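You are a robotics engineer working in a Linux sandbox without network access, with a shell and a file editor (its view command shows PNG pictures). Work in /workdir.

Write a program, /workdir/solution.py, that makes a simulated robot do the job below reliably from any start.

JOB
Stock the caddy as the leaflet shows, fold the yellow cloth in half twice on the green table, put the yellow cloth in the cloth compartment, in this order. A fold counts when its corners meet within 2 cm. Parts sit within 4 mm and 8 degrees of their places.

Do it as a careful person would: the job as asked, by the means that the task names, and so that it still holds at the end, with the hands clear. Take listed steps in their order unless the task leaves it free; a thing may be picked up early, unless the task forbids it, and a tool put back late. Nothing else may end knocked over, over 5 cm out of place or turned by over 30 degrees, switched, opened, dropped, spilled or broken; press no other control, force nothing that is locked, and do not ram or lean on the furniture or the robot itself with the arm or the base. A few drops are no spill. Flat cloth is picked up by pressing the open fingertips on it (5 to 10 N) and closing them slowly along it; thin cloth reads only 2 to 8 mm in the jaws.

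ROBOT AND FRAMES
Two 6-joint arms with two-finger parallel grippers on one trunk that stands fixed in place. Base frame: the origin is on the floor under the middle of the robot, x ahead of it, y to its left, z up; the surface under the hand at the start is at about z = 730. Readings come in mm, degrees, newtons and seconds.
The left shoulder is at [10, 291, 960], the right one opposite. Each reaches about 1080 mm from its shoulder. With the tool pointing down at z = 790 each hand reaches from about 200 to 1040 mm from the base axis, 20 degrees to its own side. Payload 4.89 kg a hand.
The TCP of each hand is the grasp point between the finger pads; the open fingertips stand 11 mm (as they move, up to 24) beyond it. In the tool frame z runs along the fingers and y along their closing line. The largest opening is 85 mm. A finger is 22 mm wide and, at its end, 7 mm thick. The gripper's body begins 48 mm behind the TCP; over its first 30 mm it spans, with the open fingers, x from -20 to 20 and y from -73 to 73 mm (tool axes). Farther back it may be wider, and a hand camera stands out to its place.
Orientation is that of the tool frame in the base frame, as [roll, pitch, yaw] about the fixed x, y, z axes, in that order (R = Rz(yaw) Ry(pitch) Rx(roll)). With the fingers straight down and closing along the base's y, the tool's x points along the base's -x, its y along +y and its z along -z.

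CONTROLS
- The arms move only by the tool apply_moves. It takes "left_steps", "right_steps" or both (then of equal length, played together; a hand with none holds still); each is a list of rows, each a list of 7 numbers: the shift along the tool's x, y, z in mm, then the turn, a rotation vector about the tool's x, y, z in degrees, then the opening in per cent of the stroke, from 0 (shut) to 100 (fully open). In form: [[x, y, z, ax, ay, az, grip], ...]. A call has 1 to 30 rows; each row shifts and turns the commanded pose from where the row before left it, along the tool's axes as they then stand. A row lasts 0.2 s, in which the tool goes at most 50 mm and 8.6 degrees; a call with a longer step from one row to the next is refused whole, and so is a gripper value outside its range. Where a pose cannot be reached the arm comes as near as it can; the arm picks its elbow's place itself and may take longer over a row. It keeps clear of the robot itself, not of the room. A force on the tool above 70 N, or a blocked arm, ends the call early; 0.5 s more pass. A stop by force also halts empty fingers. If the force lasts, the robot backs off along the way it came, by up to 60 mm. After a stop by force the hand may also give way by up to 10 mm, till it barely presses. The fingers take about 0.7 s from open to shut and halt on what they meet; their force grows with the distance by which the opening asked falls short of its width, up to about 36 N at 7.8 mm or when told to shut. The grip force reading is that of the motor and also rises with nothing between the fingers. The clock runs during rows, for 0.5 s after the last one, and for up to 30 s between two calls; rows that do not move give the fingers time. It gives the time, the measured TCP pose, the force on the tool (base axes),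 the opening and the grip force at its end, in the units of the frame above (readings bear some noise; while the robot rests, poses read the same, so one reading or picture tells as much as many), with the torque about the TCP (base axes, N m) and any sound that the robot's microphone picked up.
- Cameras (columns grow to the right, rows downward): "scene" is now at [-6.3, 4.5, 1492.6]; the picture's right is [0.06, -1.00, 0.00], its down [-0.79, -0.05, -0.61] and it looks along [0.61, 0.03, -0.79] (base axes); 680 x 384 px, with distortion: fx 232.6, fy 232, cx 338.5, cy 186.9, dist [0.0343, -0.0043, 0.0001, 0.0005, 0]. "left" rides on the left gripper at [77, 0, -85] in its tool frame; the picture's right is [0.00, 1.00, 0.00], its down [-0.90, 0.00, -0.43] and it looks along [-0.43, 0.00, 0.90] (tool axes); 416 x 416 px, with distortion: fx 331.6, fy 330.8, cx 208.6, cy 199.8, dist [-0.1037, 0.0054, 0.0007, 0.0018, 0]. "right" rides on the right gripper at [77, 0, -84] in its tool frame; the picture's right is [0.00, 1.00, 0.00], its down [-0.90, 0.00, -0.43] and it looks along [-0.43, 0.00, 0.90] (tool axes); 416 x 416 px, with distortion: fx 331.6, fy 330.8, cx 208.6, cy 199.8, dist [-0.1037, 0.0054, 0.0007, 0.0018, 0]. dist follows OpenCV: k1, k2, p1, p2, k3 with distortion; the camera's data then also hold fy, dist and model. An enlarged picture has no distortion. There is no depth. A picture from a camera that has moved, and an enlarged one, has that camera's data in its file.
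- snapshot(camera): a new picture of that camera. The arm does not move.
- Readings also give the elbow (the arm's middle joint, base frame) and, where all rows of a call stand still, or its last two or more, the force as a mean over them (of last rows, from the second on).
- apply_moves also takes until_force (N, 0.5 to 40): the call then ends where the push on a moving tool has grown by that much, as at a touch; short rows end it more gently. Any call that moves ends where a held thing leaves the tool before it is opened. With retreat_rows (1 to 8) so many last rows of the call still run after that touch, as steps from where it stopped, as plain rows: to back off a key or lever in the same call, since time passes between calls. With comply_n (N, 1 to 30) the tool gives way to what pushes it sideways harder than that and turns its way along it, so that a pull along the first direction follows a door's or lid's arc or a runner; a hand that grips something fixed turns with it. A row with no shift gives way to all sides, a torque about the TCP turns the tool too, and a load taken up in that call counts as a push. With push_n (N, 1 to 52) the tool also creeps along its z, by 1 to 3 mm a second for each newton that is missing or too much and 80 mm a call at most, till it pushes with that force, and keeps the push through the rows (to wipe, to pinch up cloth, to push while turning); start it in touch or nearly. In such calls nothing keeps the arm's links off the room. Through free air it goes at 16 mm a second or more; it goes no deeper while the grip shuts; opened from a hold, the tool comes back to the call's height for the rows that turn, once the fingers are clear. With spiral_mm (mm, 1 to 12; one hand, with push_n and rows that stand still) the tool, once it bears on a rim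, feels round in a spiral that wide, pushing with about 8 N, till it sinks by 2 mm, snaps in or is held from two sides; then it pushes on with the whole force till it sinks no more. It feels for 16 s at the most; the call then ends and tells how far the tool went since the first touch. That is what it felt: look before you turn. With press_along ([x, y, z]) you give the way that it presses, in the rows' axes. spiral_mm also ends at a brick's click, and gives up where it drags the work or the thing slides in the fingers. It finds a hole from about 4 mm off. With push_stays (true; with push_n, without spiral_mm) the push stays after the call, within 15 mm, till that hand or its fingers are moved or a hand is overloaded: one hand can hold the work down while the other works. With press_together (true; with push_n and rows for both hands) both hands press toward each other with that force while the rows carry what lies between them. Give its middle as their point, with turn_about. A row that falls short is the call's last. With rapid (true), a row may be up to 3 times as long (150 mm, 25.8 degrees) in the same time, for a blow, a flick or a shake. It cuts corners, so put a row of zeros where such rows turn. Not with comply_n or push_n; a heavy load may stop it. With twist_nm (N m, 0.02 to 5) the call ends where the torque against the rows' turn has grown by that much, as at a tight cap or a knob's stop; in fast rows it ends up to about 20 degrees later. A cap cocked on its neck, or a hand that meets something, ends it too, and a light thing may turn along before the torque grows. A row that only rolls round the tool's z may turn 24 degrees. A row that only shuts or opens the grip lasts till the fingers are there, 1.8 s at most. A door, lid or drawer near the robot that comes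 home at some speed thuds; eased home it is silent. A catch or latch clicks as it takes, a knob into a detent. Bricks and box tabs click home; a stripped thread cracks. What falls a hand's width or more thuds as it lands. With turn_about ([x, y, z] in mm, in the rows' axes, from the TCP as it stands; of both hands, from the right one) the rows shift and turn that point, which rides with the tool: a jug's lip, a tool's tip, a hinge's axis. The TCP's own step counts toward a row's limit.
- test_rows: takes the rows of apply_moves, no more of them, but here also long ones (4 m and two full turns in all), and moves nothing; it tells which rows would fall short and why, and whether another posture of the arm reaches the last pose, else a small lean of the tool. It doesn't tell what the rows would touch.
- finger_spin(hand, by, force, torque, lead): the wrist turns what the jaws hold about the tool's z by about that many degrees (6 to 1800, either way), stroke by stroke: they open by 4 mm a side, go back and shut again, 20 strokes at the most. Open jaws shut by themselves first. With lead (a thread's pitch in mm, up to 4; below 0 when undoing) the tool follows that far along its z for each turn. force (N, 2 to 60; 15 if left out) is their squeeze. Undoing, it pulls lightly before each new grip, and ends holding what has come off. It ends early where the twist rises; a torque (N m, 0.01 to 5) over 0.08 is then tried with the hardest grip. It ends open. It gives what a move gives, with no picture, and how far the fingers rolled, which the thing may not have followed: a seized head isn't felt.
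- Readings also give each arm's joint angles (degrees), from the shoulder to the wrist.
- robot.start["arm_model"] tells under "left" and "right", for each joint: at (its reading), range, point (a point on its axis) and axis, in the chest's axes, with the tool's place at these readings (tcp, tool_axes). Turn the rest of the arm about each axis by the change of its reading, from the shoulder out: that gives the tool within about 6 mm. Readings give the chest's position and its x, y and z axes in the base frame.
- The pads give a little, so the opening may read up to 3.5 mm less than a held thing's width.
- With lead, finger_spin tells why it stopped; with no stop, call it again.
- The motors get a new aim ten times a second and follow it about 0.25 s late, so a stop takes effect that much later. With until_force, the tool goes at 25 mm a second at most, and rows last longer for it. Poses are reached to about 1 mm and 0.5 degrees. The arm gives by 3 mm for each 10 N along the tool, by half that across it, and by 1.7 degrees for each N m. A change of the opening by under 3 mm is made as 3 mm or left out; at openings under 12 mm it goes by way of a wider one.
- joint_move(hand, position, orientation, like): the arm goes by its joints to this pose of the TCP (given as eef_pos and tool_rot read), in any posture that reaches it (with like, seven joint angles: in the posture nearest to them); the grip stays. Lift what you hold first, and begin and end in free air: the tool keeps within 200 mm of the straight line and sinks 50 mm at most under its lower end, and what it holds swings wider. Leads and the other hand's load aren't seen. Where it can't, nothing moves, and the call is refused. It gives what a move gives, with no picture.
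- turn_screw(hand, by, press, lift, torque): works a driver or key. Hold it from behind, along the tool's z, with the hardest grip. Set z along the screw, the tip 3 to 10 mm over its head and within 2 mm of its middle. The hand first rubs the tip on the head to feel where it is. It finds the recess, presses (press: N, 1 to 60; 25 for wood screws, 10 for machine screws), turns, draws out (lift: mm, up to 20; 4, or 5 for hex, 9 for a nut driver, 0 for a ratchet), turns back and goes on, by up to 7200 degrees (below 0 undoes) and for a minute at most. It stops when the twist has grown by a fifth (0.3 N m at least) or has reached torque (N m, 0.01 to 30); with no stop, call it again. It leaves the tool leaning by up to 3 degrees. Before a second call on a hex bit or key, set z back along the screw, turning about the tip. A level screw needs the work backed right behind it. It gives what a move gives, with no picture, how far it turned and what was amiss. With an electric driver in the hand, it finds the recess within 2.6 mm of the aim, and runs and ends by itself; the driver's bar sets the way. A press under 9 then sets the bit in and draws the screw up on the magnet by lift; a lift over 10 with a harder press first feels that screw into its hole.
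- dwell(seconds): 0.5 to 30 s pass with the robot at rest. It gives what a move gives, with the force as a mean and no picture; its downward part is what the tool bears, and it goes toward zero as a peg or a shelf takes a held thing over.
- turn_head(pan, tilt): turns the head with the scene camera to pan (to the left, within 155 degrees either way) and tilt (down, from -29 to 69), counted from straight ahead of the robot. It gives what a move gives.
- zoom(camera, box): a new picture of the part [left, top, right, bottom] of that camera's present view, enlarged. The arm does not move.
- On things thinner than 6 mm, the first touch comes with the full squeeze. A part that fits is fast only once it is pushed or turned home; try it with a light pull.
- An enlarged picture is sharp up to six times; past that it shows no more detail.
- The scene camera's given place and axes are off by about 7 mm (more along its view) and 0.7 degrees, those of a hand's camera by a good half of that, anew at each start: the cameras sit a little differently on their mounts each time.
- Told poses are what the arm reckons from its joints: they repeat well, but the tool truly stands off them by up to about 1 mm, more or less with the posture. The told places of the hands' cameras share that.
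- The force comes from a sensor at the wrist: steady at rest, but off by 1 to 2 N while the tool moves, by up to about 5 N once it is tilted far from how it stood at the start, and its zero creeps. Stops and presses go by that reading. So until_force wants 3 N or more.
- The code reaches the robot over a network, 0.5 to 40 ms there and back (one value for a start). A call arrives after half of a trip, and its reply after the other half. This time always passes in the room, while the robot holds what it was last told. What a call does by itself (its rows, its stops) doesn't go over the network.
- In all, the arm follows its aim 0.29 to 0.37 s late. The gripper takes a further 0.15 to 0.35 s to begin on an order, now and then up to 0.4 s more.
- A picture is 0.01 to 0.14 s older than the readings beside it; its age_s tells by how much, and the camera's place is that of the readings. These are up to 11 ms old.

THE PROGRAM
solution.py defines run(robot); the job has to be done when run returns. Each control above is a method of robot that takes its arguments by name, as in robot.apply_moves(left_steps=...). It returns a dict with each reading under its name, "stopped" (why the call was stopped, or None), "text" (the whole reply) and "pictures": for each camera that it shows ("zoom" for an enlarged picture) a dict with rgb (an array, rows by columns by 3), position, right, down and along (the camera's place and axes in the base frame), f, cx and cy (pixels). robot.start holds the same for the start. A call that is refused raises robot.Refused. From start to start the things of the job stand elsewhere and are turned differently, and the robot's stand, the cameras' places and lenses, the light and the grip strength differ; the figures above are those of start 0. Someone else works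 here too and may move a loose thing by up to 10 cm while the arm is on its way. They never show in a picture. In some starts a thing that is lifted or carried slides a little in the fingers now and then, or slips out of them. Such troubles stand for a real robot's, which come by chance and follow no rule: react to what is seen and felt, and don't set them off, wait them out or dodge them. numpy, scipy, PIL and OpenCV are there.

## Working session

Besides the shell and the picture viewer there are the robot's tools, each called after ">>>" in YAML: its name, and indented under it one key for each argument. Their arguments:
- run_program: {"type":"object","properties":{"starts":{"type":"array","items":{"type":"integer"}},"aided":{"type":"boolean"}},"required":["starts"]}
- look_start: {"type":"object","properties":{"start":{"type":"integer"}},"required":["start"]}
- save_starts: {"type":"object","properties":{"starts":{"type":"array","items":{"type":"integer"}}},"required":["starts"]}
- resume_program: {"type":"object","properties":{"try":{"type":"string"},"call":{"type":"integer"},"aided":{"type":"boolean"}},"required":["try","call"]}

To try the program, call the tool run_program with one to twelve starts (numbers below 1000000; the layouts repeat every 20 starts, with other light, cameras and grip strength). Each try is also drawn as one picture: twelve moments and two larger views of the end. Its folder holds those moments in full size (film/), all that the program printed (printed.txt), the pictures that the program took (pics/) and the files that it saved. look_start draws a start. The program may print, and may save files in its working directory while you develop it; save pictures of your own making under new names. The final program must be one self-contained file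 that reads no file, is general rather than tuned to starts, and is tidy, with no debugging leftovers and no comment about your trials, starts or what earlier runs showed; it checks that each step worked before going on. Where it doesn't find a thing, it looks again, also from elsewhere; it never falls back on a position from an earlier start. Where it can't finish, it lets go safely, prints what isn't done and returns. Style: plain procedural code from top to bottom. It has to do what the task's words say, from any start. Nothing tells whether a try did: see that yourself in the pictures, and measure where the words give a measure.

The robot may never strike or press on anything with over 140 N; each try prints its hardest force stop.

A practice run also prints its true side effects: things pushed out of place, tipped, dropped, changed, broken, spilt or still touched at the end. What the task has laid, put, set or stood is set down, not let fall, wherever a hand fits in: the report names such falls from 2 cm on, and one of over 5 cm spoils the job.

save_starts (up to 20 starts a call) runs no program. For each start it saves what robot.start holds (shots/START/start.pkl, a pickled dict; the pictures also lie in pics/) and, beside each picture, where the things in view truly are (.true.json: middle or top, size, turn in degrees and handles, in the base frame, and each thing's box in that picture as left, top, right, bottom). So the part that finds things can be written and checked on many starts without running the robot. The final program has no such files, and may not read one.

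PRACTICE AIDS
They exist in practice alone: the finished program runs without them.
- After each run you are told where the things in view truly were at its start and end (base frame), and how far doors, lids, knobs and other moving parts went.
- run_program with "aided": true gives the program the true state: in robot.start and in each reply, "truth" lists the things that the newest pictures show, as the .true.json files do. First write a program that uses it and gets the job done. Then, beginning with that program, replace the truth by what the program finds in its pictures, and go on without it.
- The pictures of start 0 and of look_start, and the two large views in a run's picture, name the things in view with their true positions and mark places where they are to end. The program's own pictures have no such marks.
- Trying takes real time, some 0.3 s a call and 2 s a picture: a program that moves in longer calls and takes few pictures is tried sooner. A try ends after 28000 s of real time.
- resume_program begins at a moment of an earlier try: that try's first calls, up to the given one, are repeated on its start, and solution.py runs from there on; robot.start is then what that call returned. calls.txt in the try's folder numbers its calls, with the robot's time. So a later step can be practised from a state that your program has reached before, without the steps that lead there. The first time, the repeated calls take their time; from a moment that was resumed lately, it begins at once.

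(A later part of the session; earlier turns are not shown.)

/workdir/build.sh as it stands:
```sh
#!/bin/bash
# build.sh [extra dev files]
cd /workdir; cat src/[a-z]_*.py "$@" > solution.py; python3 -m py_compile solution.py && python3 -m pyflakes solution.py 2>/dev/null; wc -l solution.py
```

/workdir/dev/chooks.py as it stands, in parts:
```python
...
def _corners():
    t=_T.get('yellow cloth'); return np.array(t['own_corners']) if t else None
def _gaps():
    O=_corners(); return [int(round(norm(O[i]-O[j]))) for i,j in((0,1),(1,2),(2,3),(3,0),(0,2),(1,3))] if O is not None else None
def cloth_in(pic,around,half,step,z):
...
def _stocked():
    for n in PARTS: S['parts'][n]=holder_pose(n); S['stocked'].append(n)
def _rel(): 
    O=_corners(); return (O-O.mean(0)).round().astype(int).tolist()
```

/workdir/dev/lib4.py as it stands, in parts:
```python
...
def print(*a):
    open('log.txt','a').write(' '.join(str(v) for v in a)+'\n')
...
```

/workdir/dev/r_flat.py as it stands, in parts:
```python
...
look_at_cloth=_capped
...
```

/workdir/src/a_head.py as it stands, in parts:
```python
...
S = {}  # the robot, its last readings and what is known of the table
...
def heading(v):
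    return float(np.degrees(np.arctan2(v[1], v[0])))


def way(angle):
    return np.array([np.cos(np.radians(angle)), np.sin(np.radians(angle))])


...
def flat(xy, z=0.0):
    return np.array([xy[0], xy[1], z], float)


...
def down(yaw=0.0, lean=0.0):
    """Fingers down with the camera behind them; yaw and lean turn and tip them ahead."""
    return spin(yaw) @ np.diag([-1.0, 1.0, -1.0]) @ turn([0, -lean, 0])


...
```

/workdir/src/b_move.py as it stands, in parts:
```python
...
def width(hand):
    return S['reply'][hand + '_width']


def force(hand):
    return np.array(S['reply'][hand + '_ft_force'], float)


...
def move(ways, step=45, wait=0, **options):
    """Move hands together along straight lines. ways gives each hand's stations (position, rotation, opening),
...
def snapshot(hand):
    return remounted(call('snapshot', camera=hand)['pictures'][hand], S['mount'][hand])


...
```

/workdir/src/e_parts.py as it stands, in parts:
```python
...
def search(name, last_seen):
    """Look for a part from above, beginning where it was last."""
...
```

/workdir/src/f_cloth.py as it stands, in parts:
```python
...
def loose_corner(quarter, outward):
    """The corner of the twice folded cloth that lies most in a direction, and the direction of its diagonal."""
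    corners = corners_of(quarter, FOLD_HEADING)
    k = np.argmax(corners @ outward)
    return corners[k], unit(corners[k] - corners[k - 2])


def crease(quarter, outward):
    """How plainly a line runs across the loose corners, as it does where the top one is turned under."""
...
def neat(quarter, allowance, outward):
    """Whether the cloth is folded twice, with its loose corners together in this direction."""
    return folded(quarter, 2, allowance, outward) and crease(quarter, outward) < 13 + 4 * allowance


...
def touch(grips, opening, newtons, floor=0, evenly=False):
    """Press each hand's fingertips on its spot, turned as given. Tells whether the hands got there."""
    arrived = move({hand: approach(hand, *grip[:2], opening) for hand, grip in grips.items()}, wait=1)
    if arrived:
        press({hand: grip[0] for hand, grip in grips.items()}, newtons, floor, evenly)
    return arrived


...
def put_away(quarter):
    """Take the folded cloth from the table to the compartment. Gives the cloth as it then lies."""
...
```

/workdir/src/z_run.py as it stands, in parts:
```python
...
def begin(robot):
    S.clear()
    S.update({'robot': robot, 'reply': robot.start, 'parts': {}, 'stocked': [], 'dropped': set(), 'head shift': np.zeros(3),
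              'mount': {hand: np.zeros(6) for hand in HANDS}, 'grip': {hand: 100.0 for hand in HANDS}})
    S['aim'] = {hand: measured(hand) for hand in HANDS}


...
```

```bash
cd /workdir; cat > dev/r_comb.py <<'E'

def run(robot):
    begin(robot)
    S['caddy']=np.array([704.0,-190.0,0.0]); S['table']=(500.6,-582.1,537.9); S['leaflet']=(np.array([963.6,-264.1,730.0]),3.0)
    S['mount']={'left':np.array([-1.02,-0.01,2.8,-0.04,0.15,0.60]),'right':np.array([-1.9,-0.21,-5.2,-0.12,0.10,-0.41])}
    _stocked(); S['cap']=1e9; S['flat']=True
    cloth=look_at_cloth(np.array([660.,195]),8)
    print('before',_gaps(),_rel(),neat(cloth,5,way(87)))
    _s=scoop
    def sc(tip,lean):
        print('edge',_gaps(),_rel(),S['table'][0]-tip[0]); r=_s(tip,lean); print('scooped',r,_gaps(),width('left')); return r
    globals()['scoop']=sc
    cloth=put_away(cloth)
    print('after',_gaps(),_rel(),neat(cloth,0,way(45)),crease(cloth,way(45)))
E
./build.sh dev/hooks.py dev/chooks.py dev/r_flat.py dev/r_comb.py; grep -n "def remounted" -A6 src/c_see.py
```

```text
2001 solution.py
20:def remounted(pic, error):
21-    """The picture with its camera shifted and turned by the error of its mount."""
22-    axes = np.array([pic['right'], pic['down'], pic['along']])
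23-    right, downward, along = turn(error[3:]) @ axes
24-    return dict(pic, position=pic['position'] + error[:3] @ axes, right=right, down=downward, along=along)
25-
26-
```

>>> resume_program:
  try: "073_start150"
  call: 152
  aided: true

```text
start 150: the program ran to its end; ended at 471 s after 32 calls; force stops 0; side effects: none; picture: runs/077_start150/film.png
truly, at the start (base frame, mm): contact spray can middle [786.0, -472.0, 778.0], turned -60.0 degrees; screen cleaner middle [770.0, -344.0, 775.0], turned 120.0 degrees; dusting brush middle [710.0, -466.0, 768.0], turned 180.0 degrees; solder dispenser middle [518.0, -387.0, 761.0], turned -164.0 degrees; heat paste middle [531.0, -327.0, 749.0], turned -59.0 degrees; orange tape roll middle [857.0, -352.0, 739.0], turned 88.0 degrees; fuse pack middle [607.0, -343.0, 745.0], turned 97.0 degrees; yellow cloth middle [721.0, 160.0, 748.0], its own corners [[626.0, 194.0, 736.0], [677.0, 154.0, 731.0], [779.0, 78.0, 731.0], [730.0, 251.0, 731.0]], 22% lying open; green table top [848.0, -22.0, 730.0], turned -90.0 degrees; cloth compartment top [769.0, -190.0, 736.0], turned -90.0 degrees; grey caddy middle [703.0, -190.0, 744.0], turned -90.0 degrees
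truly, at the end (base frame, mm): contact spray can middle [786.0, -472.0, 778.0], turned -60.0 degrees; screen cleaner middle [770.0, -344.0, 775.0], turned 120.0 degrees; dusting brush middle [710.0, -466.0, 768.0], turned 180.0 degrees; solder dispenser middle [518.0, -387.0, 761.0], turned -164.0 degrees; heat paste middle [531.0, -327.0, 749.0], turned -59.0 degrees; orange tape roll middle [857.0, -352.0, 739.0], turned 88.0 degrees; fuse pack middle [607.0, -343.0, 745.0], turned 97.0 degrees; yellow cloth middle [782.0, -186.0, 740.0], its own corners [[839.0, -116.0, 751.0], [826.0, -145.0, 737.0], [843.0, -113.0, 743.0], [841.0, -126.0, 747.0]], 26% lying open; green table top [848.0, -22.0, 730.0], turned -90.0 degrees; cloth compartment top [769.0, -190.0, 736.0], turned -90.0 degrees; folded blue t-shirt middle [738.0, -802.0, 759.0], turned -89.0 degrees; folded blue t-shirt middle [734.0, -812.0, 739.0], turned -91.0 degrees; grey caddy middle [703.0, -190.0, 744.0], turned -90.0 degrees
before [27, 24, 15, 14, 11, 14] [[-5, 8, 7], [4, -14, -5], [-4, 9, -4], [4, -2, 3]] True
edge [35, 30, 14, 14, 14, 23] [[-8, -5, 11], [18, 5, -11], [-10, -3, -3], [0, 4, 4]] 30.899181448704326
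scooped True [43, 42, 13, 14, 2, 32] 3.9
after [35, 37, 14, 11, 9, 26] [[2, 9, 6], [-11, -20, -8], [6, 12, -2], [4, -1, 2]] True 0.5686097038761018
```

```bash
cd /workdir; grep -E "^#|^   C" runs/077_start150/log.txt | cut -c1-130 | sed -n 1,60p; cat > dev/r_comb2.py <<'E'

def run(robot):
    begin(robot)
    S['caddy']=np.array([704.0,-190.0,0.0]); S['table']=(500.6,-582.1,537.9); S['leaflet']=(np.array([963.6,-264.1,730.0]),3.0)
    S['mount']={'left':np.array([-1.02,-0.01,2.8,-0.04,0.15,0.60]),'right':np.array([-1.9,-0.21,-5.2,-0.12,0.10,-0.41])}
    _stocked(); S['cap']=1e9; S['flat']=True
    quarter=cloth_in(snapshot('left'),np.array([660.,195]),330,1,8)
    corner,outward=loose_corner(quarter,way(87))
    spot,yaw=corner-112*outward,heading(outward)-90
    near=S['table'][0]; reach=((quarter[0]-spot)@outward).max()
    touch({'left':(spot,down(yaw))},76,5,7)
    offset=(S['aim']['left'][0]-flat(spot))@down(yaw)
    at=lambda over,a=90:(flat([near-over+reach,spot[1]])+down(a)@offset,down(a))
    move({'left':[(flat([near+150,spot[1]])+down(90)@offset,down(90))]},step=14)
    for over in (31,50,70,45,25,5,-20,31):
        move({'left':[at(over)]},step=14,wait=1); print(over,max(_gaps()),(_corners()-[near,spot[1],730]).round().astype(int).tolist(),force('left')[2])
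E
./build.sh dev/hooks.py dev/chooks.py dev/r_flat.py dev/r_comb2.py
```

```text
#1 398.6 appl look_down:1098 (l [687.2 195.0 1119.7] F [0.20 -0.60 -1.00] w 85.2 gf 0) (r [600.1 -135.2 989.4] F [0.80 0.10 0.00] 
   C ((635 292 13) (644 270 1) (636 293 2) (644 282 9))
#2 None snap snapshot:331
#3 402.3 appl look_down:1098 (l [662.0 -190.2 963.1] F [-0.30 0.50 -0.50] w 85.2 gf 0) (r [599.9 -520.1 989.6] F [0.30 0.70 0.00] 
   C ((635 292 13) (644 270 1) (636 293 2) (644 282 9))
#4 None snap snapshot:331
#5 404.9 appl travel:318 (r [399.8 -639.8 1050.2] F [1.00 0.00 0.00] w 85.2 gf 0)
   C ((635 292 13) (644 270 1) (636 293 2) (644 282 9))
#6 409.5 appl touch:1343 (l [641.6 204.8 763.8] F [0.50 0.30 0.70] w 76.5 gf 0)
   C ((635 292 13) (644 270 1) (636 293 2) (644 282 9))
#7 411.0 appl press:1309 (l [641.1 204.6 750.6] F [0.40 -0.20 -0.10] w 76.5 gf 0)
   C ((635 292 13) (644 270 1) (636 293 2) (644 282 8))
#8 412.1 appl press:1309 (l [640.9 204.6 748.5] F [0.10 0.20 0.20] w 76.5 gf 0)
   C ((635 291 13) (644 270 1) (636 293 2) (644 282 9))
#9 413.2 appl press:1309 (l [641.2 204.7 747.3] F [0.40 0.30 1.10] w 76.5 gf 0)
   C ((635 292 10) (644 270 1) (636 292 1) (644 282 7))
#10 414.3 appl press:1309 (l [641.2 204.8 746.8] F [0.40 0.20 4.4] w 76.5 gf 1)
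   C ((635 291 11) (644 270 0) (636 292 1) (644 282 7))
#11 421.0 appl slide_to_edge:1760 (l [555.9 204.7 746.7] F [1.6 -0.20 3.2] w 76.5 gf 1)
   C ((468 202 11) (492 212 -12) (465 203 1) (476 211 6))
#12 422.1 appl slide_to_edge:1761 (l [554.8 204.7 820.2] F [0.40 0.30 -0.20] w 76.5 gf 0)
   C ((467 202 10) (493 212 -12) (465 204 -4) (475 211 3))
#13 426.6 appl look_down:1098 (l [621.3 204.9 1120.1] F [-0.50 0.80 -0.90] w 85.2 gf 0) (r [595.6 -639.8 990.0] F [0.00 -1.30 -0.7
   C ((467 202 10) (493 212 -12) (465 204 -4) (475 211 3))
#14 None snap snapshot:331
#15 431.6 appl scoop:1772 (l [491.8 201.9 743.0] F [-0.30 0.90 0.90] w 85.2 gf 0)
   C ((467 202 10) (493 212 -12) (465 204 -4) (475 211 3))
#16 435.4 appl scoop:1772 (l [527.2 202.1 769.2] F [-0.40 1.00 0.20] w 85.2 gf 0)
   C ((484 198 41) (502 214 11) (480 201 38) (491 209 36))
#17 438.8 appl slide_fingers:1330 (l [488.5 199.4 757.4] F [2.3 0.40 4.8] w 3.9 gf 12)
   C ((477 202 42) (501 211 7) (477 202 40) (484 211 34))
#18 445.4 appl carry_cloth:1384 (l [729.3 -184.7 998.8] F [0.10 0.70 -0.30] w 3.6 gf 10)
   C ((730 -185 286) (742 -188 245) (731 -184 286) (739 -189 277))
#19 447.9 appl carry_cloth:1384 (l [709.3 -254.7 923.9] F [0.20 -0.60 0.60] w 3.6 gf 10)
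   C ((709 -255 211) (720 -265 171) (710 -255 211) (716 -263 203))
#20 452.6 appl carry_cloth:1384 (l [813.9 -138.9 768.2] F [1.10 -2.6 3.1] w 3.6 gf 11)
   C ((818 -135 55) (818 -155 15) (819 -135 53) (822 -145 46))
#21 456.5 appl lay_in_compartment:1792 (l [823.6 -130.0 872.9] F [0.50 -0.60 0.00] w 19.5 gf 0)
   C ((836 -118 32) (826 -144 7) (842 -115 24) (839 -129 25))
#22 458.8 appl touch:1343 (l [829.4 -139.1 775.6] F [0.90 -1.30 0.80] w 0.00 gf 36)
   C ((837 -118 30) (826 -144 7) (842 -115 24) (840 -128 24))
#23 460.3 appl press:1309 (l [829.3 -139.2 766.4] F [1.30 -1.20 0.50] w 0.00 gf 36)
   C ((840 -115 14) (826 -144 6) (844 -113 8) (842 -126 12))
#24 461.4 appl press:1309 (l [829.6 -139.2 765.0] F [1.20 -0.20 2.5] w 0.00 gf 36)
   C ((840 -115 12) (826 -144 6) (843 -113 7) (842 -126 10))
#25 462.5 appl press:1309 (l [829.5 -139.1 764.7] F [1.00 -0.50 6.1] w 0.00 gf 36)
   C ((840 -115 12) (826 -144 6) (843 -113 7) (842 -126 9))
#26 463.6 appl press:1309 (l [829.5 -139.1 764.7] F [1.00 -0.90 5.6] w 0.00 gf 36)
   C ((840 -115 12) (826 -145 6) (843 -113 7) (842 -126 9))
#27 464.7 appl press:1309 (l [829.5 -139.2 764.6] F [0.40 -0.50 7.3] w 0.00 gf 36)
   C ((840 -115 12) (826 -145 6) (843 -113 6) (842 -126 9))
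#28 465.8 appl lay_in_compartment:1795 (l [829.3 -138.2 849.7] F [0.20 -1.20 -0.20] w 0.00 gf 36)
   C ((839 -116 21) (826 -145 7) (843 -113 13) (841 -126 17))
#29 469.2 appl look_down:1098 (l [663.0 -189.7 963.4] F [0.50 -0.40 0.00] w 85.2 gf 0) (r [600.1 -639.9 989.8] F [0.70 -0.30 -0.50
   C ((839 -116 21) (826 -145 7) (843 -113 13) (841 -126 17))
#30 None snap snapshot:331
#31 471.4 appl look_down:1098 (l [637.1 -189.0 1097.2] F [-0.10 -0.30 -0.30] w 85.2 gf 0) (r [600.0 -639.8 989.8] F [1.00 -0.30 -0
   C ((839 -116 21) (826 -145 7) (843 -113 13) (841 -126 17))
#32 None snap snapshot:331
2003 solution.py
```

>>> resume_program:
  try: "073_start150"
  call: 152
  aided: true

```text
start 150: the program ran to its end; ended at 422 s after 16 calls; force stops 0; side effects: screen cloth is still touched; picture: runs/078_start150/film.png
truly, at the start (base frame, mm): contact spray can middle [786.0, -472.0, 778.0], turned -60.0 degrees; screen cleaner middle [770.0, -344.0, 775.0], turned 120.0 degrees; dusting brush middle [710.0, -466.0, 768.0], turned 180.0 degrees; solder dispenser middle [518.0, -387.0, 761.0], turned -164.0 degrees; heat paste middle [531.0, -327.0, 749.0], turned -59.0 degrees; orange tape roll middle [857.0, -352.0, 739.0], turned 88.0 degrees; fuse pack middle [607.0, -343.0, 745.0], turned 97.0 degrees; yellow cloth middle [721.0, 160.0, 748.0], its own corners [[626.0, 194.0, 736.0], [677.0, 154.0, 731.0], [779.0, 78.0, 731.0], [730.0, 251.0, 731.0]], 22% lying open; green table top [848.0, -22.0, 730.0], turned -90.0 degrees; cloth compartment top [769.0, -190.0, 736.0], turned -90.0 degrees; grey caddy middle [703.0, -190.0, 744.0], turned -90.0 degrees
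truly, at the end (base frame, mm): contact spray can middle [786.0, -472.0, 778.0], turned -60.0 degrees; screen cleaner middle [770.0, -344.0, 775.0], turned 120.0 degrees; dusting brush middle [710.0, -466.0, 768.0], turned 180.0 degrees; solder dispenser middle [518.0, -387.0, 761.0], turned -164.0 degrees; heat paste middle [531.0, -327.0, 749.0], turned -59.0 degrees; orange tape roll middle [857.0, -352.0, 739.0], turned 88.0 degrees; fuse pack middle [607.0, -343.0, 745.0], turned 97.0 degrees; yellow cloth middle [565.0, 183.0, 734.0], its own corners [[471.0, 184.0, 747.0], [490.0, 193.0, 713.0], [471.0, 186.0, 729.0], [481.0, 195.0, 735.0]], 26% lying open; green table top [848.0, -22.0, 730.0], turned -90.0 degrees; cloth compartment top [769.0, -190.0, 736.0], turned -90.0 degrees; grey caddy middle [703.0, -190.0, 744.0], turned -90.0 degrees
31 33 [[-29, 4, 17], [-4, 11, -3], [-30, 5, 0], [-19, 12, 7]] 4.0
50 41 [[-49, 4, 13], [-17, 11, -11], [-47, 5, -10], [-38, 12, -2]] 5.6
70 62 [[-70, 4, -5], [-14, 10, -32], [-52, 5, -36], [-51, 11, -21]] 5.2
45 39 [[-47, 4, 10], [-15, 11, -12], [-44, 5, -14], [-35, 13, -5]] 4.4
25 34 [[-25, 3, 17], [-3, 11, -7], [-27, 5, -2], [-16, 14, 4]] 4.5
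5 19 [[-5, 3, 17], [-5, 11, 0], [-7, 5, 0], [4, 14, 7]] 3.3
-20 18 [[20, 3, 17], [20, 12, 1], [18, 5, 1], [29, 14, 7]] 4.1
31 40 [[-30, 3, 17], [-11, 12, -17], [-30, 5, -1], [-20, 14, 5]] 3.4
```

```bash
cd /workdir; grep -h "^FOLD 1" runs/07[2-4]_start*/log.txt | grep seam | python3 -c "
import sys,re
R=[]
for l in sys.stdin:
    g=sorted(map(int,re.search(r'gaps \(([^)]*)\)',l).group(1).split()))[1]; R.append((int(re.search(r'seam (\d+)',l).group(1)),g,l.split()[3]))
print(' '.join('s%d:g%d%s'%(a,b,c[0]) for a,b,c in sorted(R)))"; grep -h "^FOLD 1" runs/069*/log.txt runs/07[1-4]_start*/log.txt | python3 -c "
import sys,re
R=[]
for l in sys.stdin:
    g=sorted(map(int,re.search(r'gaps \(([^)]*)\)',l).group(1).split()))[1]; R.append((g,re.search(r'sides (.*) gaps',l).group(1)))
for r in sorted(R):
    if 18<r[0]<60: print(*r)
print(len(R))"
```

```text
s3:g15T s4:g12T s4:g12T s4:g15T s4:g16T s4:g20T s4:g22T s4:g22T s4:g28F s4:g29T s5:g10T s5:g13T s5:g14T s5:g15T s5:g19T s6:g8T s6:g8T s6:g9T s6:g11T s6:g12T s6:g13T s6:g14T s6:g17T s7:g19T s7:g20T s9:g11T s10:g18T s11:g8T s11:g27T s12:g30T s14:g12F s19:g51T
19 [267.9 133.4 274.3 135.2] miss [-0.90 -1.9 -1.6 0.19] 0.49 seam 11
19 [271.8 129.9 277.4 134.0] miss [-0.48 -1.8 2.6 -0.36] 0.49 seam 7
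19 [272.3 133.5 275.2 135.7] miss [0.57 -0.84 -0.97 0.27] 0.50 seam 5
20 [269.1 130.9 277.1 134.9] miss [1.22 -2.2 1.03 -1.14] 0.49 seam 5
20 [270.7 133.7 278.1 134.4] miss [0.35 -1.10 4.9 -0.13] 0.49 seam 7
20 [271.2 132.1 280.8 129.1] miss [1.17 -0.35 -1.02 5.2] 0.48 seam 24
20 [274.5 128.0 274.3 135.8] miss [9.4 -3.8 -3.0 0.76] 0.48 seam 4
20 [275.1 131.9 283.5 129.8] miss [-0.08 1.23 5.8 -0.79] 0.49 seam 16
22 [272.0 136.9 275.1 134.2] miss [0.17 0.81 0.22 -0.62] 0.50 seam 4
22 [274.8 135.4 276.0 136.1] miss [1.7 0.60 2.3 -1.49] 0.50 seam 4
22 [277.9 137.2 283.4 133.6] miss [7.0 1.12 10.6 -0.03] 0.51 seam 4
25 [272.4 136.9 275.7 134.0] miss [-0.31 1.41 4.1 0.62] 0.50 seam 6
27 [271.2 134.2 278.4 137.5] miss [0.75 -0.09 0.87 1.6] 0.50 seam 11
28 [271.8 138.0 280.6 135.0] miss [0.90 0.24 4.1 -1.22] 0.50 seam 4
29 [268.7 135.0 277.8 135.3] miss [-0.09 -2.5 1.7 0.61] 0.50 seam 4
29 [273.5 136.0 274.8 134.8] miss [0.24 1.6 -0.26 0.15] 0.50 seam 4
30 [274.4 135.7 274.0 136.4] miss [1.36 0.56 1.04 -2.0] 0.50 seam 12
34 [269.1 135.4 282.1 127.6] miss [-0.81 -1.34 4.4 -0.05] 0.49 seam 12
36 [278.2 151.8 281.2 124.4] miss [2.7 5.6 5.3 -2.4] 0.51 seam 28
51 [278.6 133.3 275.1 135.5] miss [0.16 2.9 7.9 0.79] 0.50 seam 19
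64
```

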